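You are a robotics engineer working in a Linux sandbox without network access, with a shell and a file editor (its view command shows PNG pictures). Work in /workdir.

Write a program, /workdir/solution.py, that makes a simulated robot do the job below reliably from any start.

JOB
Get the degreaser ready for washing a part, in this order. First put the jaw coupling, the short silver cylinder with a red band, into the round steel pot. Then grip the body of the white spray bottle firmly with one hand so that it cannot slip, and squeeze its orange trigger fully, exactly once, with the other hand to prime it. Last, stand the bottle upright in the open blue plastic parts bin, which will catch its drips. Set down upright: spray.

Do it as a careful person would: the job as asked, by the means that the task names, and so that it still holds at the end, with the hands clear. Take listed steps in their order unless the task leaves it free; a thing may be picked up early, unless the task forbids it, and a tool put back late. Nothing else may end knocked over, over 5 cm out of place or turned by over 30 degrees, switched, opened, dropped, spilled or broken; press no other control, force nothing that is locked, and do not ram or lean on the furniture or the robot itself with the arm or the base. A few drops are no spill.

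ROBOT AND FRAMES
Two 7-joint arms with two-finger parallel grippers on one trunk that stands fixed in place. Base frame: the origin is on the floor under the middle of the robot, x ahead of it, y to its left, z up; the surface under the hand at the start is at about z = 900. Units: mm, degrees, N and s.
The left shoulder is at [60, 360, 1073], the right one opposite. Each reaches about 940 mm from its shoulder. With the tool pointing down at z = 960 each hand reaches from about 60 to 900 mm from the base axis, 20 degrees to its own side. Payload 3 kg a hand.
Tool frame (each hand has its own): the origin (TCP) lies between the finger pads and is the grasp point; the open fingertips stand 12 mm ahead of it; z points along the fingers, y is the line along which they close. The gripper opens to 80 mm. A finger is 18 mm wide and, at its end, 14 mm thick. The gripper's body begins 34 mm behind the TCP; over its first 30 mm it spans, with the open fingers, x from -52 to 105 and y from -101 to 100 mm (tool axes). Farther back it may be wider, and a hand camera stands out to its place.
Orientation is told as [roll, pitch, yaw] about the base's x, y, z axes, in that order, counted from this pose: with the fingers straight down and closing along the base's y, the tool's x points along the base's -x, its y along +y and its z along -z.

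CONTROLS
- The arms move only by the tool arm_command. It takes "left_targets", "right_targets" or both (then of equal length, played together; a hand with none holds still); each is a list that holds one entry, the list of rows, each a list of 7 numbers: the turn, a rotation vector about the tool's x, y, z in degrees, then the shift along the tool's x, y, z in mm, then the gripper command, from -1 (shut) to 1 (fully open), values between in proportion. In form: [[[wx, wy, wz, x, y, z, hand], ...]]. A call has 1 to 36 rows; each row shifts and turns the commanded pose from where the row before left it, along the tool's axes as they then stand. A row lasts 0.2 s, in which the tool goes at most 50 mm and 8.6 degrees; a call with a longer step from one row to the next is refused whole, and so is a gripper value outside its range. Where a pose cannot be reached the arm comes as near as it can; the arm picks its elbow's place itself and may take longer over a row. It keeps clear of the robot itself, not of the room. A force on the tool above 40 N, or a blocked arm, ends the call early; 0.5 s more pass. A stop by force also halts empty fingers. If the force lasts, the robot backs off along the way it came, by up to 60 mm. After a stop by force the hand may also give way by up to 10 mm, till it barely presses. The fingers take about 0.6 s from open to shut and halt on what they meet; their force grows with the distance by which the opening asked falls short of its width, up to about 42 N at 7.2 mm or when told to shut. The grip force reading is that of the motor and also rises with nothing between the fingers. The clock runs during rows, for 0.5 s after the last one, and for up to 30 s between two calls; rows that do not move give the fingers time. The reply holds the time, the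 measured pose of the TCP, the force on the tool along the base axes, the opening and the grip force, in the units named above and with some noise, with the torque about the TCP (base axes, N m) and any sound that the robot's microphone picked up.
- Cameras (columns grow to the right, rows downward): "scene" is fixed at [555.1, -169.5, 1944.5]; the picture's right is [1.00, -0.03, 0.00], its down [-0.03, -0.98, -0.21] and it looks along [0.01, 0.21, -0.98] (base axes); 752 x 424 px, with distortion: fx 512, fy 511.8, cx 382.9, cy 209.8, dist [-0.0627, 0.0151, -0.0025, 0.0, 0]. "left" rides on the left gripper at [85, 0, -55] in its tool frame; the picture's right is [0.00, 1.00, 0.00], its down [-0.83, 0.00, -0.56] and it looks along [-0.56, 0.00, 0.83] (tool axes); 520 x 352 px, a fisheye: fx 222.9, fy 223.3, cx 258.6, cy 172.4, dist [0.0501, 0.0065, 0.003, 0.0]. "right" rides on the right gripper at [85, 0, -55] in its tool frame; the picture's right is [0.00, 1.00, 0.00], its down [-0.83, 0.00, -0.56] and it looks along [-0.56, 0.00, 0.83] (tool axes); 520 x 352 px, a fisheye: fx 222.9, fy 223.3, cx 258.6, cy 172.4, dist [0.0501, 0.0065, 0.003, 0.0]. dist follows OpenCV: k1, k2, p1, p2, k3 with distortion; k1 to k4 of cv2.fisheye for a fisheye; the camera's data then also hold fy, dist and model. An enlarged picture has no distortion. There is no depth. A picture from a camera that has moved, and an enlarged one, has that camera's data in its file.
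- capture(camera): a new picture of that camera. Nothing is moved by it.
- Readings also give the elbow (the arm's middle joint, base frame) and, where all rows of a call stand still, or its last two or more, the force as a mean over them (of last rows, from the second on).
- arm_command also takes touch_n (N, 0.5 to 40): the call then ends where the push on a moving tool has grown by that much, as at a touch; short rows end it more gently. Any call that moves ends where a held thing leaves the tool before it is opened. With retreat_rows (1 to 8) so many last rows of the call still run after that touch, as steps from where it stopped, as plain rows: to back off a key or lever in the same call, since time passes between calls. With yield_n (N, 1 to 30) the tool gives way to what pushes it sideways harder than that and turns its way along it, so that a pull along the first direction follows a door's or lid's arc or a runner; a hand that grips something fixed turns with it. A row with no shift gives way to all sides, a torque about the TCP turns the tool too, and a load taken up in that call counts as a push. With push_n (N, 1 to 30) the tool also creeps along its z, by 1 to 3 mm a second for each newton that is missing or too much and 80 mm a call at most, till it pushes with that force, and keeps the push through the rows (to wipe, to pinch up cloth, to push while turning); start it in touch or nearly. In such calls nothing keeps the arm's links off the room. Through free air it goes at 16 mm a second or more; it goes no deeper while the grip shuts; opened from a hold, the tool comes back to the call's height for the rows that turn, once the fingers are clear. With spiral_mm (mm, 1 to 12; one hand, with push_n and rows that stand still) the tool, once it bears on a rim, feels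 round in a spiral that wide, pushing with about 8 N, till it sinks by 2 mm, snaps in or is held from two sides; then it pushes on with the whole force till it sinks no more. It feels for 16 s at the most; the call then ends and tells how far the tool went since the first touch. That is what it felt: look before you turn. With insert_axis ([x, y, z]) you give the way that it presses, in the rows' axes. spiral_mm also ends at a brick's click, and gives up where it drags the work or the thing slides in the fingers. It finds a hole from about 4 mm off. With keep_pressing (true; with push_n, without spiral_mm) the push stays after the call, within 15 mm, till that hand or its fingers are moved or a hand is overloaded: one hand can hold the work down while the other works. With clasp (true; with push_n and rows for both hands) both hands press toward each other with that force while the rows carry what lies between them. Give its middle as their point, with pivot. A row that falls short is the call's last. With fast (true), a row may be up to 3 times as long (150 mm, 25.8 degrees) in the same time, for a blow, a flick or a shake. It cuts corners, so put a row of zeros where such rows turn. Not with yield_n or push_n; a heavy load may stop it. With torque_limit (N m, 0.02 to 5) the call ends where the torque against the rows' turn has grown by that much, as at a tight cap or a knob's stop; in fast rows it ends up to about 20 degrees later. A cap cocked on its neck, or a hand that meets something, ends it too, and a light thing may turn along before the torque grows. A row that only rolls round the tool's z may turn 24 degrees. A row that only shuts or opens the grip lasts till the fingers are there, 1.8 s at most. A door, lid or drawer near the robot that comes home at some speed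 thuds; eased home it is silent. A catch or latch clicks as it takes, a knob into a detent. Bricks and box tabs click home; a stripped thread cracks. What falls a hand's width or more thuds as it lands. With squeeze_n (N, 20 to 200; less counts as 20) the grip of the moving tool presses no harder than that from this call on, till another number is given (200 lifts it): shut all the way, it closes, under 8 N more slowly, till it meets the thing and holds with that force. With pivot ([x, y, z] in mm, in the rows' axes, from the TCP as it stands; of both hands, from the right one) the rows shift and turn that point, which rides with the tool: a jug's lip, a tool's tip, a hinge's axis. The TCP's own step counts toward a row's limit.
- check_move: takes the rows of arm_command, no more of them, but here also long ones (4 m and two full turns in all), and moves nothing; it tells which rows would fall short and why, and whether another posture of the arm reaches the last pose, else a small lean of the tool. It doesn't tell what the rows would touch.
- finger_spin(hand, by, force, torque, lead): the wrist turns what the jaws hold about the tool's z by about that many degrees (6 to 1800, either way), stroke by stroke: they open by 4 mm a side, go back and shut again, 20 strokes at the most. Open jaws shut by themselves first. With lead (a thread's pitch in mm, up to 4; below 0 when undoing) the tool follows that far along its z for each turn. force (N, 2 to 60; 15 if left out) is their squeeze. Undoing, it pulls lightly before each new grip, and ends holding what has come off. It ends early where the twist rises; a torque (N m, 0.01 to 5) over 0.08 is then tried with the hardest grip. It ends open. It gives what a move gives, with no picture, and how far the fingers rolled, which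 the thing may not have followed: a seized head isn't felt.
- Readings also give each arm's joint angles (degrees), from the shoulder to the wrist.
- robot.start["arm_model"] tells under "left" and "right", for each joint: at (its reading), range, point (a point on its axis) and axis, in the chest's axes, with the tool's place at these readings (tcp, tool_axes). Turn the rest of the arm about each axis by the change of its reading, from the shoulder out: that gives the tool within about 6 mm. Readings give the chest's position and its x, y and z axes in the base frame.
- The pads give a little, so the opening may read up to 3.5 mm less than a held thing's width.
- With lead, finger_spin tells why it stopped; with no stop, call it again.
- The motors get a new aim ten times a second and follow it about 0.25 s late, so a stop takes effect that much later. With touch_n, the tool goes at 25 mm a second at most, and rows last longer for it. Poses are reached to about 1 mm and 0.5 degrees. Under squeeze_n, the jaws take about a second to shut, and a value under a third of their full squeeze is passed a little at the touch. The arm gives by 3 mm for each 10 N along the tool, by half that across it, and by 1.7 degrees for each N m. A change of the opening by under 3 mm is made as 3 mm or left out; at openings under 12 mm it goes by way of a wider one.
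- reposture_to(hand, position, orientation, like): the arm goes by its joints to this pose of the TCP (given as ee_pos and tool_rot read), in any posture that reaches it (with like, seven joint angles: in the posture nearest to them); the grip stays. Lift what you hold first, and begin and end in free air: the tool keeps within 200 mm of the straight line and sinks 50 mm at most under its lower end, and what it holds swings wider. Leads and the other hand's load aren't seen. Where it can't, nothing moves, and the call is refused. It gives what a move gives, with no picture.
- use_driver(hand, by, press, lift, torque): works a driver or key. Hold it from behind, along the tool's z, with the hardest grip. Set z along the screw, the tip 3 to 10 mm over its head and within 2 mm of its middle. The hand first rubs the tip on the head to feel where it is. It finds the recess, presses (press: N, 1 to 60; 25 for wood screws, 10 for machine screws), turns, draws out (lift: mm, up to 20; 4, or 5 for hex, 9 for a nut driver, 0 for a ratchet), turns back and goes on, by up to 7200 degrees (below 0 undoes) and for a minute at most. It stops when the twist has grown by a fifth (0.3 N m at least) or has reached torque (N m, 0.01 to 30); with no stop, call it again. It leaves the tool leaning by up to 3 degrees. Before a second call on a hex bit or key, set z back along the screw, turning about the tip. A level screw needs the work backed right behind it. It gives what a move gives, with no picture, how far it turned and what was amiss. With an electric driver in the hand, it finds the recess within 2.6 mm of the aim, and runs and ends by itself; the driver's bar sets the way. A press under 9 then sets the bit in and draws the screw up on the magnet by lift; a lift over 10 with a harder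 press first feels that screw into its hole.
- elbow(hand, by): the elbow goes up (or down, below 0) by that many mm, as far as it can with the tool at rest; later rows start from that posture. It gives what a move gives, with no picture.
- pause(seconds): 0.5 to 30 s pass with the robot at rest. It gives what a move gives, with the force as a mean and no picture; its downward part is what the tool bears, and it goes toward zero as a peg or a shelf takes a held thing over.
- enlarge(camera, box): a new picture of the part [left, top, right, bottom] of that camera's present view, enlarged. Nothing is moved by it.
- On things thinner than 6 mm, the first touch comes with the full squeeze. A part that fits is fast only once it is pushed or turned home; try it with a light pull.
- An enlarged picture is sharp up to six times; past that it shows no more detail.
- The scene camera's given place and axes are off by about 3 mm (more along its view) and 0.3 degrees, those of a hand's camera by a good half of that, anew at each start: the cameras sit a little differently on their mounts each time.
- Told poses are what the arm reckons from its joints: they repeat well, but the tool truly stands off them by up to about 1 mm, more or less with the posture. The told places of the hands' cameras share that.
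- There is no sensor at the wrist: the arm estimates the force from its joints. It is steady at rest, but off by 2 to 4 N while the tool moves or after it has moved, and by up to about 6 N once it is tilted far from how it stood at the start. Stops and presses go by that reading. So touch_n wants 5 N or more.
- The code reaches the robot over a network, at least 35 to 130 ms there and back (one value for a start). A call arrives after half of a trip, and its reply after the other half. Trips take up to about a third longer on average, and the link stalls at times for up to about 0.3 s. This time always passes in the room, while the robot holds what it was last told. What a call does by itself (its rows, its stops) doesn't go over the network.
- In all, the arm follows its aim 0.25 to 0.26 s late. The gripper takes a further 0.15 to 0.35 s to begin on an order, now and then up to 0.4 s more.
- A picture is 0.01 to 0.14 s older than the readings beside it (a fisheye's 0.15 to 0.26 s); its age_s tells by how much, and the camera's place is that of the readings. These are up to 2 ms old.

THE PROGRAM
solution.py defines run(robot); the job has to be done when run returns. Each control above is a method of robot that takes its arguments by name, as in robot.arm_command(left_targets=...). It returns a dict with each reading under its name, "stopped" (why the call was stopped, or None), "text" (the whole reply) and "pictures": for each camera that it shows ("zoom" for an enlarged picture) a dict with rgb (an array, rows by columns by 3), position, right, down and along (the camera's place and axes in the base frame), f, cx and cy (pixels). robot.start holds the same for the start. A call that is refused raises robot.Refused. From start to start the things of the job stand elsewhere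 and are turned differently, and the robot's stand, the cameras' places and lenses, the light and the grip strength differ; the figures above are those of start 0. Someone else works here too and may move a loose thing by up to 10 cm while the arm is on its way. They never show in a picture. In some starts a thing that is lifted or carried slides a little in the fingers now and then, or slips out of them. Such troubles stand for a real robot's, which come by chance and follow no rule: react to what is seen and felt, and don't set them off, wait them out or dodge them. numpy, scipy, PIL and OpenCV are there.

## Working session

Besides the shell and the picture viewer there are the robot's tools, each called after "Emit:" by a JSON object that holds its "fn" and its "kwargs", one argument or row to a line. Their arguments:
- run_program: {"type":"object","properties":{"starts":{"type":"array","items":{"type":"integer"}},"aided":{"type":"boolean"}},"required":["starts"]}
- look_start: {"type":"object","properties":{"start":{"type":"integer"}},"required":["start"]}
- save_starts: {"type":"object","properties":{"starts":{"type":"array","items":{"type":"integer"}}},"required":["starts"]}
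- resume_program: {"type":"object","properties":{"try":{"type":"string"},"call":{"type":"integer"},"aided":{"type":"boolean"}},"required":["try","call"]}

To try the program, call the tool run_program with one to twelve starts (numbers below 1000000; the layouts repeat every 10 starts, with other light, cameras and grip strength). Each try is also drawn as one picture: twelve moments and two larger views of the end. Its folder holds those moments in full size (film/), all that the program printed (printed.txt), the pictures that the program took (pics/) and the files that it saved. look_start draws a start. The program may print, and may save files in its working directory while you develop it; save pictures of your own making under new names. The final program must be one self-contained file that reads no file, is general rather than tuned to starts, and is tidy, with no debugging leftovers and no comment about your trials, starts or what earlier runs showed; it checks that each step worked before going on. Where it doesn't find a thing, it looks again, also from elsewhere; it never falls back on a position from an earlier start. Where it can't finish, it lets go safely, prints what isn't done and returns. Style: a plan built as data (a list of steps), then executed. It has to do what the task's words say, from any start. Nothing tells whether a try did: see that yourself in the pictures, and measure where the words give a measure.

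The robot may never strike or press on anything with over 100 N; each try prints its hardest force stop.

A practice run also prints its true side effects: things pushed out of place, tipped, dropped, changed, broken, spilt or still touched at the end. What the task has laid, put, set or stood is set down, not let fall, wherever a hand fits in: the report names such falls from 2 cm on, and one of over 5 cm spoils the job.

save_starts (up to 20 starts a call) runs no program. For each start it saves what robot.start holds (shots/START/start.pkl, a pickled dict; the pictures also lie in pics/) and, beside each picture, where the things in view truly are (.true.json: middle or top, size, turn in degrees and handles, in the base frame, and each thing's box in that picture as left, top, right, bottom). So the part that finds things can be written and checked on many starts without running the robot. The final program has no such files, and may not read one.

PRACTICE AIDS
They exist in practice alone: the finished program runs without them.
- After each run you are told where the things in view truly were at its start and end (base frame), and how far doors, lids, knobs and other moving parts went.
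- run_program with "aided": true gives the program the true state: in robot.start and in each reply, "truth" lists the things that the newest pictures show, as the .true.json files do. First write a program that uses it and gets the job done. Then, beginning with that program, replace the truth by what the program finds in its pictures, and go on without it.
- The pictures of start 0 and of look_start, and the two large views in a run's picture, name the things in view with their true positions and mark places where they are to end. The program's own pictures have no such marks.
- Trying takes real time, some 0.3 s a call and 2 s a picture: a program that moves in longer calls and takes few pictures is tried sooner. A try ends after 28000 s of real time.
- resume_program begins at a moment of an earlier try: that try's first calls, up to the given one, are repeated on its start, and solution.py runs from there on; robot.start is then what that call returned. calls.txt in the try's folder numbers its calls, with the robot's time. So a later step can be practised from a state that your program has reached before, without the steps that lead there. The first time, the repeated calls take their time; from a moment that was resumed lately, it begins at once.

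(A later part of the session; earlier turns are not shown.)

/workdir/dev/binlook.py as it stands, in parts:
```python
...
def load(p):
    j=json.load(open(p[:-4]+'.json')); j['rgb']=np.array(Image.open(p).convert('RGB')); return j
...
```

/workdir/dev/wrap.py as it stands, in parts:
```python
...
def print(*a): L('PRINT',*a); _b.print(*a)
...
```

```bash
cd /workdir; cat src/10_vision.py; cat /tmp/c202.py
```

```text
# --------------------------------------------------------------------------------------------
# Seeing
# --------------------------------------------------------------------------------------------

FAINT, SURE = 0.28, 0.5  # scores of a match that is worth following, and of one that is a find
MOVED_AT_MOST = 130.0  # how far round its last place a thing is looked for first


def ramp(value, zero, one):
    return np.clip((value - zero) / (one - zero), 0.0, 1.0)


def plane_grid(x_range, y_range, z, step):
    """Points of a level plane, as an array of rows (y) by columns (x) by 3."""
    x, y = np.meshgrid(np.arange(*x_range, step), np.arange(*y_range, step))
    return np.stack([x, y, np.full_like(x, z, dtype=float)], -1)


class View:
    """A picture with its camera. Colours are judged against the colour of the bench's wood."""

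    def __init__(self, picture, wood=None):
        self.picture = picture
        self.position = np.asarray(picture["position"], float)
        self.axes = np.array([picture["right"], picture["down"], picture["along"]], float)
        self.rgb = picture["rgb"].astype(np.float32) + 4.0
        self.wood = self._wood_colour() if wood is None else wood

    def _wood_colour(self):
        """The mean colour of the bench where it looks like wood, its near parts counting most."""
        grid = plane_grid(BENCH_X, BENCH_Y, TABLE_Z, 10.0)
        rgb = self.colours(grid).reshape(-1, 3)
        red, green, blue = rgb.T
        woody = ((red > 1.05 * green) & (red < 1.5 * green) & (green > 1.12 * blue)
                 & (green < 1.7 * blue) & (red > 45))
        if woody.sum() < 50:
            return np.array([140.0, 114.0, 85.0])
        distances = np.linalg.norm(grid - self.position, axis=-1).ravel()
        return np.average(rgb, 0, woody / distances ** 3)

    def project(self, points):
        """Pixel columns and rows of points; what lies behind the camera lands outside."""
        pic = self.picture
        x, y, z = np.moveaxis((points - self.position) @ self.axes.T, -1, 0)
        k = pic.get("dist")
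        if pic.get("model") == "fisheye":
            r = np.hypot(x, y) + 1e-9
            t = np.arctan2(r, z)
            bent = t * np.polyval([k[3], k[2], k[1], k[0], 1.0], t * t) / r
            u, v, seen = x * bent, y * bent, t < 1.1
        else:
            u, v = x / np.maximum(z, 1.0), y / np.maximum(z, 1.0)
            r2 = u * u + v * v
            seen = (z > 1.0) & (r2 < 4.0)
            if k is not None:
                gain = np.polyval([k[4], k[1], k[0], 1.0], r2)
                u, v = (u * gain + 2 * k[2] * u * v + k[3] * (r2 + 2 * u * u),
                        v * gain + 2 * k[3] * u * v + k[2] * (r2 + 2 * v * v))
        pixels = np.stack([pic["cx"] + pic["f"] * u, pic["cy"] + pic.get("fy", pic["f"]) * v], -1)
        return np.where(seen[..., None], pixels, -100.0)

    def shows(self, points):
        """Which of the points fall inside the picture."""
        pixels = self.project(points)
        return ((pixels >= 0) & (pixels < self.rgb.shape[1::-1])).all(-1)

    def blank_out(self, points):
        """Treat the part of the picture that the points enclose as unseen."""
        pixels = self.project(points[self.shows(points)]).astype(np.int32)
        if len(pixels):
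            cv2.fillConvexPoly(self.rgb, cv2.convexHull(pixels), 0)

    def colours(self, grid):
        """The picture's colour at each point of a grid; zero where it isn't in the picture."""
        pixels = self.project(grid).astype(np.float32)
        return cv2.remap(self.rgb, pixels, None, cv2.INTER_LINEAR, borderValue=0)

    def tones(self, grid):
        """How much each point of a grid looks like each colour (0 to 1), and its log brightness."""
        rgb = self.colours(grid)
        seen = (rgb.min(-1) > 3.0).astype(np.float32)
        red, green, blue = np.moveaxis(np.log(np.maximum(rgb, 1.0) / self.wood), -1, 0)
        warmth = red - blue
        redness = red - green - 0.7 * (green - blue)
        plain = seen * ramp(abs(redness), 0.3, 0.15)
        grey = plain * ramp(warmth, -0.14, -0.36) * ramp(warmth, -1.1, -0.85)
        tones = {
            "seen": seen,
            "light": green * seen,
            "wood": seen * ramp(abs(warmth), 0.28, 0.16) * ramp(abs(redness), 0.14, 0.08)
                    * ramp(green, -1.3, -1.0),
            "grey": grey,
            "white": grey * ramp(green, -0.6, -0.2),
            "orange": seen * ramp(warmth, 0.15, 0.5) * ramp(redness, 0.9, 0.6)
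                      * ramp(redness, -0.35, -0.2),
            "red": seen * ramp(redness, 0.35, 0.7) * ramp(warmth, -0.1, 0.2),
            "blue": seen * ramp(green - blue, -0.76, -0.92) * ramp(warmth, -1.0, -1.3),
        }
        tones["label"] = np.minimum(tones["grey"] + tones["orange"] + tones["red"], 1.0)
        return {name: tone.astype(np.float32) for name, tone in tones.items()}


def ring_mean(image, step, inner, outer):
    """The mean of a level map over a ring round each of its cells."""
    reach = int(outer / step) + 1
    r = np.hypot(*np.mgrid[-reach:reach + 1, -reach:reach + 1]) * step
    kernel = ramp(r, outer + step / 2, outer - step / 2)
    if inner > 0:
        kernel *= ramp(r, inner - step / 2, inner + step / 2)
    return cv2.filter2D(image, -1, kernel / kernel.sum(), borderType=cv2.BORDER_CONSTANT)


def peaks(score, grid, count, spacing):
    """The best few points of a score map, each with its score."""
    score, found = score.copy(), []
    for _ in range(count):
        best = np.unravel_index(np.argmax(score), score.shape)
        found.append((float(score[best]), grid[best]))
        score[apart(grid, grid[best]) < spacing] = -1.0
    return found


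def search_grid(near, radius, z, step):
    """A level grid round a place, or over the whole bench."""
    if near is None:
        return plane_grid(BENCH_X, BENCH_Y, z, step)
    return plane_grid((near[0] - radius, near[0] + radius), (near[1] - radius, near[1] + radius),
                      z, step)


class RoundThing:
    """A thing that is found by the rings that its round top shows."""

    def __init__(self, radius, height, likeness):
        self.radius, self.height, self.likeness = radius, height, likeness
        self.outline = np.array([[*(radius * unit(a))[:2], z]
                                 for a in range(0, 360, 30) for z in (0, height)])

    def find(self, view, near=None, radius=0.0, step=2.0):
        """The best match in the view as (score, place)."""
        foot = TABLE_Z if near is None else near[2]
        grid = search_grid(near, radius + 1.4 * self.radius, foot + self.height, step)
        tones = view.tones(grid)
        score = self.likeness(lambda tone, *ring: ring_mean(tones[tone], step, *ring)
                              / np.maximum(ring_mean(tones["seen"], step, *ring), 0.6))
        if near is not None:
            score[apart(grid, near) > radius] = 0.0
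        best, point = peaks(score, grid, 1, step)[0]
        return best, np.array([point[0], point[1], foot, 0.0])

    def confirm(self, view, place):
        """The best match near a place, as (score, place)."""
        return self.find(view, place, 22.0, 1.5)

    def measure(self, view, place):
        """The best match close to a place, finely, as (score, place)."""
        return self.find(view, place, 14.0, 0.5)


def coupling_likeness(ring):
    """A bright disc with a dark bore."""
    disc = (ring("white", 10, 23) + ring("grey", 10, 23)) / 2
    bore = np.tanh(ring("light", 8.5, 12) - ring("light", 3, 7.5))
    edge = np.maximum(ring("light", 21, 24.5) - ring("light", 25.5, 29), 0.0)
    return disc * np.maximum(bore, 0.0) ** 0.5 * (0.5 + 0.5 * np.tanh(3 * edge))


def pot_likeness(ring):
    """A grey disc with a thin bright rim."""
    edge = np.maximum(ring("grey", 43, 48) - ring("grey", 49.5, 55), 0.0)
    rim = ring("light", 46.2, 48.2) - (ring("light", 42.5, 45.2) + ring("light", 49.2, 52)) / 2
    return ring("grey", 0, 43) ** 2 * edge ** 0.5 * (0.3 + 0.7 * np.tanh(5 * np.maximum(rim, 0.0)))


def climb(merit, place, steps, halvings):
    """Move a place uphill in ever smaller steps; a step of 0 holds that number."""
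    moves = [move for move in np.diag(np.array(steps, float)) if move.any()]
    moves += [a + sign * b for i, a in enumerate(moves) for b in moves[:i] for sign in (1, -1)]
    place, best = np.array(place, float), merit(place)
    for level in range(halvings):
        for _ in range(8):
            before = best
            for move in moves:
                for trial in (place + move / 2 ** level, place - move / 2 ** level):
                    value = merit(trial)
                    if value > best:
                        place, best = trial, value
            if best == before:
                break
    place[3] = wrap(place[3])
    return place


class SolidThing:
    """A thing that is found by laying the outlines of its convex parts over the picture.

    `foreign` is how much it tells against a place if neither the thing nor the bench shows there.
    """

    def __init__(self, parts, hint, judge, foreign):
        self.parts = [(tone, np.array(points, float)) for tone, points in parts]
        self.outline = np.vstack([points for _, points in self.parts])
        self.splits = np.cumsum([len(points) for _, points in self.parts])[:-1]
        self.tones = sorted({tone for tone, _ in parts})
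        self.hint, self.judge, self.foreign = hint, judge, foreign

    def find(self, view, near=None, radius=0.0):
        """The best match in the view, turned any way, as (score, place)."""
        foot = TABLE_Z if near is None else near[2]
        grid = search_grid(near, radius + 70.0, foot, 4.0)
        hint = self.hint(lambda tone, z, inner, outer:
                         ring_mean(view.tones(grid + [0, 0, z])[tone], 4.0, inner, outer))
        if near is not None:
            hint[apart(grid, near) > radius] = 0.0
        matches = [(0.0, np.array([0.0, 0.0, foot, 0.0]))]
        for score, point in peaks(hint, grid, 3, 70.0):
            if score > 0.05:
                overlay = Overlay(self, view, np.append(point, 0.0), 100)
                turned = sorted((np.append(point, yaw) for yaw in range(-180, 180, 15)),
                                key=overlay.gain, reverse=True)
                climbed = [climb(overlay.gain, start, (12, 12, 0, 10), 2) for start in turned[:5]]
                matches.append(self.confirm(view, max(climbed, key=overlay.gain), turns=(0, 180)))
        return max(matches, key=lambda match: match[0])

    def confirm(self, view, place, turns=(0,)):
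        """The best match of the colours near a place, as (score, place)."""
        overlay = Overlay(self, view, place, 300)
        climbed = [climb(overlay.gain, place + [0, 0, 0, turn], (6, 6, 0, 6), 4) for turn in turns]
        place = max(climbed, key=overlay.gain)
        return self.judge(overlay, place), place

    def measure(self, view, place):
        """The best match of the edges near a place, as (score, place).

        From very near the edges are soft, so colours that agree well add to the score.
        """
        overlay = Overlay(self, view, place, 400)
        for blur in (3.0, 1.2):
            overlay.find_edges(blur)
            place = climb(overlay.edge_fit, place, (blur, blur, 0, blur), 3)
        return overlay.edge_fit(place) + 0.15 * ramp(self.judge(overlay, place), 0.5, 0.75), place


class Overlay:
    """A distortion-free cut of a view round a thing, on which the thing's model is drawn."""

    WEIGHTS = {"orange": 3.0, "white": 1.0, "label": 0.5, "blue": 1.0}

    def __init__(self, thing, view, place, size):
        self.thing, self.eye, self.size = thing, view.position, size
        outline = placed(thing.outline, place)
        shown = view.shows(outline)
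        rays = (outline[shown] if shown.sum() > 3 else outline) - self.eye
        rays /= np.linalg.norm(rays, axis=1, keepdims=True)
        along = rays.max(0) + rays.min(0)
        along /= np.linalg.norm(along)
        right = view.axes[0] - along * (view.axes[0] @ along)
        right /= np.linalg.norm(right)
        self.axes = np.array([right, np.cross(along, right), along])
        local = rays @ self.axes.T
        self.f = size / 2 / min(1.3 * abs(local[:, :2] / local[:, 2:]).max(), 1.5)
        span = (-size / 2, size / 2)
        cut = self.eye + plane_grid(span, span, self.f, 1.0) @ self.axes
        self.rgb, tones = view.colours(cut), view.tones(cut)
        self.seen = tones["seen"]
        self.maps = {tone: cv2.GaussianBlur(tones[tone], (0, 0), 1.1) for tone in thing.tones}
        self.against = tones["wood"] + thing.foreign * (1 - tones["wood"])
        self.gains = {tone: self.WEIGHTS[tone] * (share - self.against * (1 - share)) * self.seen
                      for tone, share in self.maps.items()}
        self.slopes = None

    def masks(self, place):
        """Where each of the thing's colours shows if it stands at the place."""
        thing = self.thing
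        local = (placed(thing.outline, place) - self.eye) @ self.axes.T
        pixels = 16 * (self.f * local[:, :2] / np.maximum(local[:, 2:], 1.0) + self.size / 2)
        pixels = np.split(pixels.round().astype(np.int32), thing.splits)
        eye = (self.eye - place[:3]) @ np.array([unit(place[3]), unit(place[3] + 90), [0, 0, 1]]).T
        depth = [np.linalg.norm(eye - np.clip(eye, p.min(0), p.max(0))) for _, p in thing.parts]
        drawn = np.zeros((self.size, self.size), np.uint8)
        for i in np.argsort(depth)[::-1]:
            number = 1 + thing.tones.index(thing.parts[i][0])
            cv2.fillConvexPoly(drawn, cv2.convexHull(pixels[i]), number, shift=4)
        return {tone: (drawn == 1 + i).view(np.uint8) for i, tone in enumerate(thing.tones)}

    def gain(self, place):
        return sum(cv2.mean(self.gains[tone], mask)[0] * cv2.countNonZero(mask)
                   for tone, mask in self.masks(place).items())

    def share(self, place, tone):
        """How much of the parts of a colour shows that colour; 0 if most are out of view."""
        mask = self.masks(place)[tone]
        seen = cv2.mean(self.seen, mask)[0]
        return cv2.mean(self.maps[tone], mask)[0] / seen if seen > 0.5 else 0.0

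    def overlap(self, place, tone):
        """How well the parts of a colour and all that shows it cover each other (0 to 1)."""
        shown, mask = self.maps[tone], self.masks(place)[tone]
        return (shown * mask).sum() / ((shown + mask * self.against * (1 - shown)).sum() + 1.0)

    def find_edges(self, blur):
        smooth = cv2.GaussianBlur(np.log(self.rgb + 15.0), (0, 0), blur)
        inside = cv2.erode(self.seen, np.ones((int(5 * blur),) * 2), borderValue=0)
        self.slopes = np.stack(np.gradient(smooth, axis=(1, 0)), -1) * blur, inside

    def edge_fit(self, place):
        """How much of the model's outline runs along edges of the picture (0 to 1)."""
        masks = self.masks(place)
        shapes = [sum(masks.values())] + ([masks["orange"]] if "orange" in masks else [])
        lines = [line[:, 0] for shape in shapes
                 for line in cv2.findContours(shape, cv2.RETR_LIST, cv2.CHAIN_APPROX_NONE)[0]]
        if not lines:
            return 0.0
        columns, rows = np.vstack(lines).T
        normals = np.vstack([np.roll(line, 3, 0) - np.roll(line, -3, 0) for line in lines])
        normals = normals[:, ::-1] * [1, -1] / (np.linalg.norm(normals, axis=1)[:, None] + 1e-6)
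        slopes, inside = (image[rows, columns] for image in self.slopes)
        across = np.linalg.norm(np.einsum("pcd,pd->pc", slopes, normals), axis=1)
        along = np.linalg.norm(np.einsum("pcd,pd->pc", slopes, normals[:, ::-1] * [1, -1]), axis=1)
        strength = np.maximum(across - along, 0.0)
        return float((inside * strength / (strength + 0.12)).sum() / (inside.sum() + 50.0))


def lofted(*sections):
    """Points on level sections (z, half length, half width, squareness)."""
    c, s = unit(np.arange(0.0, 360.0, 15.0))[:, :2].T
    return np.vstack([np.column_stack([a * np.sign(c) * abs(c) ** (2 / n),
                                       b * np.sign(s) * abs(s) ** (2 / n), np.full(len(c), z)])
                      for z, a, b, n in sections])


def slab(half_width, *profile):
    """Points of a side profile (u, z) drawn out to both sides."""
    return [(u, v, z) for u, z in profile for v in (-half_width, half_width)]


BOTTLE_PARTS = [
    ("label", lofted((0, 48, 26, 2.8), (6, 52, 29, 2.8), (95, 52, 29, 2.8))),
    ("white", lofted((95, 52, 29, 2.8), (108, 50, 27.5, 2.7), (120, 45, 24.5, 2.6),
                     (132, 39, 21.3, 2.5))),
    ("white", lofted((132, 39, 21.3, 2.5), (160, 25, 19.5, 2.2), (181, 14.5, 14.3, 2))),
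    ("white", lofted((181, 14, 14, 2), (209, 14, 14, 2))),
    ("orange", lofted((209, 16.5, 16.5, 2), (227, 16.5, 16.5, 2))),
    ("orange", lofted((227, 11, 11, 2), (239, 11, 11, 2))),
    ("white", slab(11.5, (-35, 239), (10, 239), (41, 246), (43.5, 249), (43.5, 268), (41, 270),
                   (-19, 267), (-27, 264), (-33, 256))),
    ("white", slab(11.5, (-35, 246), (-39.5, 231), (-33, 225.5), (-17, 238))),
    ("orange", slab(8, (44, 251.5), (57.5, 251.5), (57.5, 267), (44, 267))),
    ("orange", slab(6.5, (31, 244), (40, 246), (47, 221), (39, 221))),
    ("orange", slab(6.5, (39, 221), (47, 221), (44.5, 201), (38.5, 201))),
]
BIN_PARTS = [("blue", slab(BIN_HALF_WIDTH, (-BIN_HALF_LENGTH, 0), (-BIN_HALF_LENGTH, BIN_HEIGHT),
                           (60, BIN_HEIGHT), (BIN_HALF_LENGTH, 42), (BIN_HALF_LENGTH, 0)))]


def bottle_hint(ring):
    """White at the head and the shoulder, with orange near the collar."""
    return (ring("white", 262, 0, 10) * ring("white", 130, 0, 18)
            * ramp(ring("orange", 235, 0, 60), 0.0, 0.04) * (1.1 - ring("white", 262, 35, 60)))


def bottle_likeness(overlay, place):
    return min(overlay.share(place, "orange"), overlay.share(place, "white"))


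def bin_hint(ring):
    return ring("blue", 45, 0, 100)


def bin_likeness(overlay, place):
    """Nothing else near it is as blue, so a match has to cover all the blue that shows."""
    return overlay.overlap(place, "blue") if overlay.share(place, "blue") > FAINT else 0.0


THINGS = {
    "coupling": RoundThing(COUPLING_RADIUS, COUPLING_HEIGHT, coupling_likeness),
    "pot": RoundThing(POT_RADIUS, POT_HEIGHT, pot_likeness),
    "bottle": SolidThing(BOTTLE_PARTS, bottle_hint, bottle_likeness, foreign=1.0),
    "bin": SolidThing(BIN_PARTS, bin_hint, bin_likeness, foreign=0.26),
}


def identify(name, views, near=None):
    """The matches (view, score, place) of a thing on which the views agree best; or None."""
    thing, best, most = THINGS[name], None, SURE
    for finder in views:
        score, guess = thing.find(finder, near, MOVED_AT_MOST)
        if score > FAINT:
            matches = [(view, *thing.confirm(view, guess)) for view in views]
            matches = [(view, score, place) for view, score, place in matches
                       if score > FAINT and apart(place, guess) < 30.0]
            support = sum(score for _, score, _ in matches)
            if support > most:
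                best, most = matches, support
    return best


def mean_place(matches):
    """The mean of the places that agree with the surest, the sure and near views counting most."""
    views, scores, places = map(np.array, zip(*matches))
    surest = places[np.argmax(scores)]
    offsets = places - surest
    offsets[:, 3] = wrap(offsets[:, 3])
    distances = np.linalg.norm([view.position - surest[:3] for view in views], axis=1)
    return surest + np.average(offsets, 0, (scores / distances) ** 2 * (abs(offsets[:, 3]) < 15.0))


import sys,json,glob; sys.path.insert(0,'/workdir')
import numpy as np
from PIL import Image
import solution as S
def pic(f):
    j=json.load(open(f)); j['rgb']=np.array(Image.open(f[:-5]+'.png').convert('RGB')); return j
run=sys.argv[1]; true=np.array([float(sys.argv[2]),float(sys.argv[3]),900,0]); keep=[]
for f in sorted(glob.glob(f'/workdir/runs/{run}/pics/*_left.json')+glob.glob(f'/workdir/runs/{run}/pics/*_right.json')):
    j=pic(f); r,d,a=(np.array(j[k]) for k in('right','down','along'))
    x=-0.83*d-0.56*a; z=-0.56*d+0.83*a; tcp=np.array(j['position'])-85*x+55*z
    if tcp[2]<1075 and np.hypot(*(tcp-true[:3])[:2])<40:
        v=S.View(j); s,p=S.THINGS['coupling'].measure(v,true)
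        print(f.split('/')[-1][:-5],np.round(tcp),'tilt',round(np.degrees(np.arcsin(min(1,-z[2])))),'score',round(float(s),2),'err',np.round((p-true)[:2],1))
        if tcp[2]<960: keep.append(j['rgb'])
if keep: Image.fromarray(np.hstack(keep[:3])).save('/tmp/p202.png')
```

```bash
cd /workdir; cat src/00_head.py; ls runs/057 | head -30; ls runs/057/*210* | head -80
```

```text
"""Get the degreaser ready for washing a part.

The jaw coupling goes into the steel pot; one hand grips the spray bottle's body while the other
squeezes its trigger once; then the bottle is stood in the blue bin.

Units are mm, degrees and N, in the robot's base frame.
A hand pose is (x, y, z, heading, tilt): the fingers point along `heading`, `tilt` below level, and
close along a level line. Past a tilt of 90 they point backward, with the hand's camera on top.
A thing's place is (x, y, z of its foot, yaw); the bottle's yaw is the way its nozzle points.
"""
from collections import Counter, deque, namedtuple
from contextlib import suppress
from itertools import product

import cv2
import numpy as np
from scipy.ndimage import map_coordinates
from scipy.spatial.distance import cdist
from scipy.spatial.transform import Rotation

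# --------------------------------------------------------------------------------------------
# The bench and the things on it
# --------------------------------------------------------------------------------------------

TABLE_Z = 900.0
BENCH_X, BENCH_Y = (300.0, 1060.0), (-720.0, 560.0)  # the part of the bench that is searched

COUPLING_RADIUS, COUPLING_HEIGHT = 26.0, 56.0
POT_RADIUS, POT_HEIGHT = 48.5, 80.0
BIN_HALF_LENGTH, BIN_HALF_WIDTH, BIN_HEIGHT = 100.0, 70.0, 90.0
POT_FLOOR, BIN_FLOOR = 6.0, 4.0  # above the bench


def unit(angle):
    """Level unit vectors at the given angles."""
    a = np.radians(angle)
    return np.stack([np.cos(a), np.sin(a), np.zeros_like(a)], -1)


def wrap(angle, near=0.0):
    """The same angle, within half a turn of `near`."""
    return (angle - near + 180.0) % 360.0 - 180.0 + near


def apart(a, b):
    """Level distance between places."""
    return np.linalg.norm(np.asarray(a)[..., :2] - np.asarray(b)[..., :2], axis=-1)


def placed(points, place):
    """Points given in a thing's own frame, in the base frame."""
    return points @ np.array([unit(place[3]), unit(place[3] + 90.0), [0, 0, 1]]) + place[:3]


def tool_axes(heading, tilt):
    """The tool's x, y and z axes as matrix columns."""
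    t = np.radians(tilt)[..., None]
    ahead, up = unit(heading), np.array([0.0, 0.0, 1.0])
    return np.stack([-ahead * np.sin(t) - up * np.cos(t), unit(heading + 90.0),
                     ahead * np.cos(t) - up * np.sin(t)], -1)


def poses(xyz, heading, tilt):
    """Hand poses from positions and angles that broadcast against each other."""
    xyz = np.asarray(xyz, float)
    return np.stack(np.broadcast_arrays(xyz[..., 0], xyz[..., 1], xyz[..., 2], heading, tilt), -1)


def raised(pose, by):
    """The pose lifted by a height, or by each of several."""
    return pose + np.multiply.outer(by, [0.0, 0.0, 1.0, 0.0, 0.0])


def at_height(pose, z):
    return raised(pose, z - pose[2])


def backed(pose, by):
    """The pose drawn back along its fingers, or straight up where these point steeply down."""
    heading, tilt = pose[..., 3], pose[..., 4]
    fingers = tool_axes(heading, np.where(abs(tilt - 90.0) < 30.0, 90.0, tilt))[..., 2]
    return poses(pose[..., :3] - by * fingers, heading, tilt)

ls: cannot access 'runs/057': No such file or directory
ls: cannot access 'runs/057/*210*': No such file or directory
```

```bash
cd /workdir; ls runs | tail -40; ls runs | wc -l; d=$(ls -d runs/057*210*); echo $d; ls $d; ls $d/pics | head -100; cat $d/calls.txt | cut -c1-150 | head -70
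```

```text
052_start69
052_start75
053_start160
053_start161
053_start162
053_start163
053_start164
053_start165
053_start166
053_start167
053_start168
053_start169
053_start171
053_start172
054_start172
055_start172
056_start180
056_start181
056_start182
056_start183
056_start184
056_start185
056_start186
056_start187
056_start188
056_start189
056_start192
056_start202
057_start210
057_start211
057_start212
057_start213
057_start214
057_start215
057_start216
057_start217
057_start218
057_start219
057_start222
057_start229
290
runs/057_start210
calls.txt
film
film.png
pics
printed.txt
solution.py
000_left.json
000_left.png
000_right.json
000_right.png
000_scene.json
000_scene.png
007_scene.json
007_scene.png
008_left.json
008_left.png
009_right.json
009_right.png
010_zoom.json
010_zoom.png
012_zoom.json
012_zoom.png
016_right.json
016_right.png
019_right.json
019_right.png
030_right.json
030_right.png
033_right.json
033_right.png
040_scene.json
040_scene.png
041_left.json
041_left.png
042_right.json
042_right.png
049_right.json
049_right.png
053_right.json
053_right.png
056_scene.json
056_scene.png
057_left.json
057_left.png
058_right.json
058_right.png
064_right.json
064_right.png
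066_scene.json
066_scene.png
067_left.json
067_left.png
068_right.json
068_right.png
085_scene.json
085_scene.png
086_left.json
086_left.png
087_right.json
087_right.png
094_scene.json
094_scene.png
095_left.json
095_left.png
096_right.json
096_right.png
097_zoom.json
097_zoom.png
098_zoom.json
098_zoom.png
104_right.json
104_right.png
108_right.json
108_right.png
116_right.json
116_right.png
119_right.json
119_right.png
126_right.json
126_right.png
128_right.json
128_right.png
135_scene.json
135_scene.png
136_left.json
136_left.png
137_right.json
137_right.png
138_zoom.json
138_zoom.png
139_zoom.json
139_zoom.png
145_left.json
145_left.png
149_left.json
149_left.png
152_left.json
152_left.png
155_left.json
155_left.png
158_left.json
158_left.png
176_left.json
176_left.png
183_scene.json
183_scene.png
1 1.2 s arm_command
2 3.8 s arm_command
3 6.9 s arm_command
4 8.0 s reposture_to
5 9.0 s pause
6 9.1 s capture
7 9.2 s capture
8 9.3 s capture
9 15.2 s enlarge
10 15.5 s enlarge
11 21.2 s arm_command
12 22.2 s pause
13 22.3 s capture
14 24.6 s arm_command
15 25.6 s pause
16 25.7 s capture
17 29.9 s arm_command
18 32.5 s arm_command
19 36.1 s arm_command
20 36.9 s arm_command
21 37.7 s arm_command
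22 42.5 s arm_command
23 43.5 s pause
24 43.6 s capture
25 44.7 s arm_command
26 45.8 s pause
27 45.8 s capture
28 46.9 s arm_command
29 51.2 s arm_command
30 52.9 s arm_command
31 54.5 s arm_command
32 55.5 s pause
33 55.6 s capture
34 55.7 s capture
35 55.8 s capture
36 57.1 s arm_command
37 60.3 s arm_command
38 61.5 s arm_command
39 65.0 s arm_command
40 66.1 s pause
41 66.2 s capture
42 67.1 s arm_command
43 68.2 s pause
44 68.3 s capture
45 69.3 s arm_command
46 70.4 s pause
47 70.5 s capture
48 70.5 s capture
49 70.6 s capture
50 74.1 s arm_command
51 75.3 s arm_command
52 78.5 s arm_command
53 79.6 s pause
54 79.6 s capture
55 80.9 s pause
56 81.0 s capture
57 81.1 s capture
58 81.2 s capture
59 82.4 s arm_command
60 87.2 s arm_command
61 88.0 s arm_command
62 95.8 s arm_command
63 97.5 s arm_command
64 98.9 s arm_command
65 100.0 s pause
66 102.9 s arm_command
67 105.7 s arm_command
68 107.3 s arm_command
69 110.4 s arm_command
70 111.5 s pause
```

```bash
cd /workdir; cat runs/057_start210/printed.txt; ls shots | head -50 | tr '\n' ' '; ls shots/0; python3 - <<'E'
import json,glob
for s in range(10):
    for f in glob.glob(f'/workdir/shots/{s}/**/*scene*.true.json',recursive=True):
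        j=json.load(open(f))
        it=j if isinstance(j,list) else j.get('things',j)
        for t in (it if isinstance(it,list) else it.values()):
            if 'pot' in json.dumps(t)[:80]: print(s,json.dumps(t)[:200])
E
cat src/30_hand.py
```

```text
Setback: the coupling couldn't be set down where it was meant to go
Done: put the jaw coupling into the pot
Done: hold the bottle and squeeze its trigger once
Done: stand the bottle in the bin
0 1 10 11 12 13 14 15 16 17 18 19 2 3 4 5 6 7 8 9 pics
start.pkl
0 {"name": "oil pot", "centre": [574.0, 49.0, 940.0], "size": [98.0, 93.0, 80.0], "yaw": -29.0, "tilt": 0, "foot_top_z": [900.0, 980.0], "box": [364, 180, 415, 231]}
1 {"name": "oil pot", "centre": [616.0, -112.0, 940.0], "size": [98.0, 93.0, 80.0], "yaw": -19.0, "tilt": 0, "foot_top_z": [900.0, 980.0], "box": [311, 201, 353, 251]}
2 {"name": "oil pot", "centre": [559.0, 322.0, 940.0], "size": [98.0, 93.0, 80.0], "yaw": 90.0, "tilt": 0, "foot_top_z": [900.0, 980.0], "box": [273, 109, 324, 165]}
3 {"name": "oil pot", "centre": [569.0, 132.0, 940.0], "size": [98.0, 93.0, 80.0], "yaw": -155.0, "tilt": 0, "foot_top_z": [900.0, 980.0], "box": [364, 176, 402, 217]}
4 {"name": "oil pot", "centre": [631.0, -39.0, 940.0], "size": [98.0, 93.0, 80.0], "yaw": -26.0, "tilt": 0, "foot_top_z": [900.0, 980.0], "box": [375, 211, 416, 253]}
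5 {"name": "oil pot", "centre": [642.0, 31.0, 940.0], "size": [98.0, 93.0, 80.0], "yaw": 53.0, "tilt": 0, "foot_top_z": [900.0, 980.0], "box": [362, 215, 407, 264]}
6 {"name": "oil pot", "centre": [523.0, -22.0, 940.0], "size": [98.0, 93.0, 80.0], "yaw": 19.0, "tilt": 0, "foot_top_z": [900.0, 980.0], "box": [339, 219, 377, 258]}
7 {"name": "oil pot", "centre": [695.0, -194.0, 940.0], "size": [98.0, 93.0, 80.0], "yaw": -6.0, "tilt": 0, "foot_top_z": [900.0, 980.0], "box": [274, 266, 325, 318]}
8 {"name": "oil pot", "centre": [611.0, 271.0, 940.0], "size": [98.0, 93.0, 80.0], "yaw": -123.0, "tilt": 0, "foot_top_z": [900.0, 980.0], "box": [379, 216, 428, 274]}
9 {"name": "oil pot", "centre": [469.0, 163.0, 940.0], "size": [98.0, 93.0, 80.0], "yaw": 77.0, "tilt": 0, "foot_top_z": [900.0, 980.0], "box": [406, 252, 455, 306]}
# --------------------------------------------------------------------------------------------
# Driving a hand
# --------------------------------------------------------------------------------------------

FAST, LOADED, SLOW, CREEP = 44.0, 26.0, 14.0, 4.0  # longest step of a row
WIDE_OPEN = 80.0
ROWS_PER_CALL = 36

PARKING = np.array([300.0, 430.0, 1290.0, 0.0, 90.0])  # of the left hand; mirrored for the right
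PARKED_POSTURES = [[0.0, -52.3, -8.0, 129.0, -6.5, 103.0, -6.4],  # elbow up
                   [40.0, -62.0, -23.9, 127.2, -22.5, 111.0, 19.8],  # elbow out
                   [-40.0, -53.3, 11.5, 128.8, 9.5, 103.7, -30.8]]  # elbow in


class Setback(Exception):
    """A step went otherwise than planned. The job goes on from a new look at the bench."""

    blame = 1  # how much it counts against the grips that were tried


class DeadEnd(Setback):
    """A setback that would come again with the same grip."""

    blame = 3


class Hand:
    """One arm with its gripper."""

    def __init__(self, robot, name):
        start = robot.start
        self.robot, self.name, self.reading = robot, name, start
        self.side = 1.0 if name == "left" else -1.0
        self.arm = Arm(start["arm_model"][name], start["chest position"], start["chest axes"],
                       self.side)
        self.parking = self.on_own_side(PARKING)
        self.other = None
        self.grip_order = 1.0
        self.rough_heading = 0.0  # tells which way round the wrist is wound
        self.blame = Counter()  # for each grip, since the last action that worked

    def on_own_side(self, left_pose):
        return left_pose * np.array([1.0, self.side, 1.0, self.side, 1.0])

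    def _read(self, what):
        return np.array(self.reading[f"{self.name}_{what}"], float)

    @property
    def joints(self):
        return np.radians(self._read("joint angles"))

    @property
    def width(self):
        return float(self._read("grip_width"))

    @property
    def squeeze(self):
        return float(self._read("grasp_force"))

    @property
    def axes(self):
        turn = Rotation.from_euler("xyz", self._read("tool_rot"), degrees=True).as_matrix()
        return turn * [-1.0, 1.0, -1.0]

    @property
    def pose(self):
        _, y, z = self.axes.T
        heading = wrap(np.degrees(np.arctan2(-y[0], y[1])), self.rough_heading)
        tilt = wrap(np.degrees(np.arctan2(-z[2], z @ unit(heading))), 90.0)
        return poses(self._read("ee_pos"), heading, tilt)

    def _send(self, rows, **options):
        """Play rows; gives the reason if they were stopped."""
        rows = [[*map(float, row), self.grip_order] for row in rows]
        for first in range(0, len(rows), ROWS_PER_CALL):
            targets = {f"{self.name}_targets": [rows[first:first + ROWS_PER_CALL]]}
            self.reading = self.robot.arm_command(**targets, **options)
            if self.reading["stopped"]:
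                return self.reading["stopped"]
        return None

    def _rows(self, goal, step):
        """Rows along the straight way to a pose, eased in and out."""
        start, axes = self.pose, self.axes
        self.rough_heading = (start[3] + goal[3]) / 2
        span = max(np.linalg.norm((goal - start)[:3]), 6.0 * np.linalg.norm((goal - start)[3:]))
        count = int(np.pi / 2 * span / step) + 1
        rows, at = [], start
        for share in np.sin(np.pi / 2 * np.arange(1, count + 1) / count) ** 2:
            pose = start + share * (goal - start)
            turned = tool_axes(pose[3], pose[4])
            rows.append([*Rotation.from_matrix(axes.T @ turned).as_rotvec(degrees=True),
                         *(pose - at)[:3] @ axes])
            at, axes = pose, turned
        return rows

    def move(self, goal, step=FAST, short_by=12.0):
        """Go straight to a pose through free air."""
        if np.linalg.norm(goal - self.pose) < 0.8:
            return
        stopped = self._send(self._rows(goal, step))
        if stopped:
            raise Setback(f"the {self.name} hand was {stopped}")
        if np.linalg.norm(goal - self.pose) > short_by:
            raise Setback(f"the {self.name} hand fell short of a pose")

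    def bend_elbow(self):
        """Draw a stretched arm in a little, so that its moves can be foreseen again."""
        if np.degrees(self.joints[3]) < STRETCHED:
            inward = np.append((self.arm.shoulder - self.pose[:3])[:2], np.zeros(3))
            self.move(self.pose + 12.0 * inward / np.linalg.norm(inward), CREEP, short_by=np.inf)

    def feel(self, goal, force):
        """Go gently toward a pose till something is touched. Gives the distance that is left.

        The force is only estimated, so a touch counts when it comes twice at the same place.
        """
        left = np.inf
        for _ in range(5):
            stopped = self._send(self._rows(goal, CREEP), touch_n=force)
            before, left = left, float(np.linalg.norm((goal - self.pose)[:3]))
            if not stopped or before - left < 2.0:
                break
        return left

    def take_posture(self, joints):
        """Bring the parked arm into a posture; its own drifts from move to move."""
        if abs(np.degrees(self.joints) - joints).max() > 1.5:
            with suppress(self.robot.Refused):
                self.reading = self.robot.reposture_to(
                    hand=self.name, position=self.parking[:3].tolist(), orientation=[0, 0, 0],
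                    like=joints)

    def open_to(self, width):
        self.grip_order = float(np.clip(2.0 * width / WIDE_OPEN - 1.0, -1.0, 1.0))
        for _ in range(3):
            if abs(self.width - width) < 1.0:
                break
            self._send(np.zeros((3, 6)))

    def shut(self):
        """Shut the fingers with full force. Gives the width of what they hold."""
        self.grip_order = -1.0
        if self._send(np.zeros((6, 6))):
            self._send(np.zeros((4, 6)))
        return self.width

    def holds(self):
        return self.grip_order == -1.0 and self.width > 6.0

    def settle(self):
        self.reading = self.robot.pause(seconds=0.5)
```

```bash
cd /workdir; cat src/40_planner.py | sed -n 1,110p
```

```text
# --------------------------------------------------------------------------------------------
# Choosing hands, grips and places
# --------------------------------------------------------------------------------------------

# A part that is gripped: the openings with which the fingers go round it and let go of it, the
# openings that they read when they hold it, and the height above the thing's foot that they come
# down to before they open wide, so as not to catch on the bottle's trigger
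Part = namedtuple("Part", "name entry loose widths exit_z", defaults=[np.inf])
HUB = Part("coupling", WIDE_OPEN, 42.0, (33.0, 58.0))
NECK = Part("bottle's neck", 64.0, 64.0, (8.0, 26.0), exit_z=185.0)
BODY = Part("bottle's body", WIDE_OPEN, WIDE_OPEN, (46.0, 62.0))
TRIGGER = Part("fully drawn trigger", WIDE_OPEN, WIDE_OPEN, (42.0, 53.5))

# A point in the thing's frame, the hand's heading against the thing's yaw, its tilt, how far the
# pads' middle goes beyond the point, how much lower the fingers go in, and a cost for a grip that
# is less sure
Grip = namedtuple("Grip", "part u z turn tilt beyond dip cost", defaults=[0.0, 0.0, 0.0])
# The coupling is gripped by its upper hub, since the pot has room for no more than the fingertips.
# The bottle is carried with level fingers that close round its neck, under the collar, so that it
# can neither swing nor slide out. From the sides they have to pass under the trigger.
CARRYING_GRIPS = {
    "coupling": [Grip(HUB, 0, 47, 0, 90), Grip(HUB, 0, 49, 0, 75, cost=5.0)],
    "bottle": [Grip(NECK, 0, 197, 180 + turn, 180, beyond=20, cost=cost)
               for turn, cost in ((-27, 0.0), (27, 0.0), (0, 2.0))]
              + [Grip(NECK, 0, 189, 180 + side * turn, 180, beyond=20, dip=6, cost=cost)
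                 for side in (-1, 1) for turn, cost in ((60, 2.0), (88, 2.0), (104, 12.0))],
}
BODY_GRIP = Grip(BODY, -27, 98, 0, 30)
TRIGGER_GRIPS = [Grip(TRIGGER, 15.5, 205.5, side * 90, 15) for side in (-1, 1)]

# The actions. A hand comes to its standoff straight from its parking pose, or from overhead.
Grasp = namedtuple("Grasp", "hand grip overhead")
Carry = namedtuple("Carry", "thing grasp source target container")
Prime = namedtuple("Prime", "hold squeeze")

CONTAINER = {"coupling": "pot", "bottle": "bin"}
LIFTS = {"coupling": (105.0, 300.0), "bottle": (32.0, 70.0, 116.0)}
STANDOFF = 110.0  # from where a hand goes straight in
PAD_MIDDLE = 3.0  # ahead of the TCP
MIDDLE_HEADING = 45.0  # of those that a wrist can turn to
ASKEW = 7.0  # by how much a bottle that is set down may be turned from what was meant
CARRY_COST = 12.0
# More room and slack than the least: asked of the next action, of later ones, and of one under way
MARGIN_NOW, MARGIN_LATER, MARGIN_AT_A_PINCH = 3.0, 7.0, -2.5


def grip_pose(place, grip, heading=None):
    """The hand's pose for a grip on a thing at the place; a given heading replaces the grip's."""
    if heading is None:
        heading = wrap(place[..., 3] + grip.turn, MIDDLE_HEADING)
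    fingers = tool_axes(heading, np.full_like(heading, grip.tilt))[..., 2]
    pads = place[..., :3] + grip.u * unit(place[..., 3]) + [0.0, 0.0, grip.z]
    return poses(pads + (grip.beyond - PAD_MIDDLE) * fingers, heading, grip.tilt)


def held_place(pose, grip):
    """The place of a thing that a hand at this pose holds."""
    place = np.array([0.0, 0.0, 0.0, wrap(pose[3] - grip.turn)])
    place[:3] = (pose - grip_pose(place, grip))[:3]
    return place


def load_balls(name, grip):
    """Balls that cover a gripped thing, in the tool's axes."""
    pose, balls = grip_pose(np.zeros(4), grip), LOAD_BALLS[name]
    return np.column_stack([(balls[:, :3] - pose[:3]) @ tool_axes(pose[3], pose[4]), balls[:, 3]])


def turned_about(points, yaws):
    """Places at each of the points with each of the yaws."""
    return np.array([(*point[:3], yaw) for point in points for yaw in yaws], float).reshape(-1, 4)


def places_inside(name, container):
    """The ways in which a thing may stand in its container."""
    if name == "coupling":
        return turned_about([container[:3] + [0, 0, POT_FLOOR]], range(-120, 121, 15))
    yaws = [container[3] + end + skew for end in (0, 180) for skew in range(-24, 25, 12)]
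    return turned_about([container[:3] + [0, 0, BIN_FLOOR]], yaws)


def moves_in(target, overhead, outer, inner):
    """The moves to a pose, with what they must keep clear of before and after the standoff."""
    before = backed(target, STANDOFF)
    return [(raised(before, overhead), outer, None), (before, outer, None), (target, inner, None)]


def way_over(carry, joints, start, bench, margin=0.0):
    """Waypoints that take a held thing over its target, no higher than need be; or None.

    Where the arm can't lift it that high on the spot, it climbs on the way.
    """
    (hand, grip, _), bench = carry.grasp, bench.without(carry.thing)
    load, down = load_balls(carry.thing, grip), grip_pose(carry.target, grip)
    inside = bench.without("pot") if carry.container == "pot" else bench
    lifts = LIFTS[carry.thing]
    for lift, at_once in [(lift, np.inf) for lift in lifts] + [(lifts[-1], lifts[0])]:
        over = raised(down, lift)
        up = raised(start, min(over[2] - start[2], at_once))
        lifted, cost = hand.arm.trace(joints, start, [(up, bench, None)], margin)
        hanging = on_tool(load, over[None, :3], tool_axes(over[None, 3], over[None, 4]))
        if np.isfinite(cost[0]) and bench.gap(hanging, table=False)[0] > MIN_GAP + margin:
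            then = [(down, inside, None), (backed(down, STANDOFF), inside, None)]
            way = hand.arm.route(lifted, up, over, bench, load, then, margin)
            if way is not None:
                return [up, *way]
    return None


def workable(carry, bench):
```

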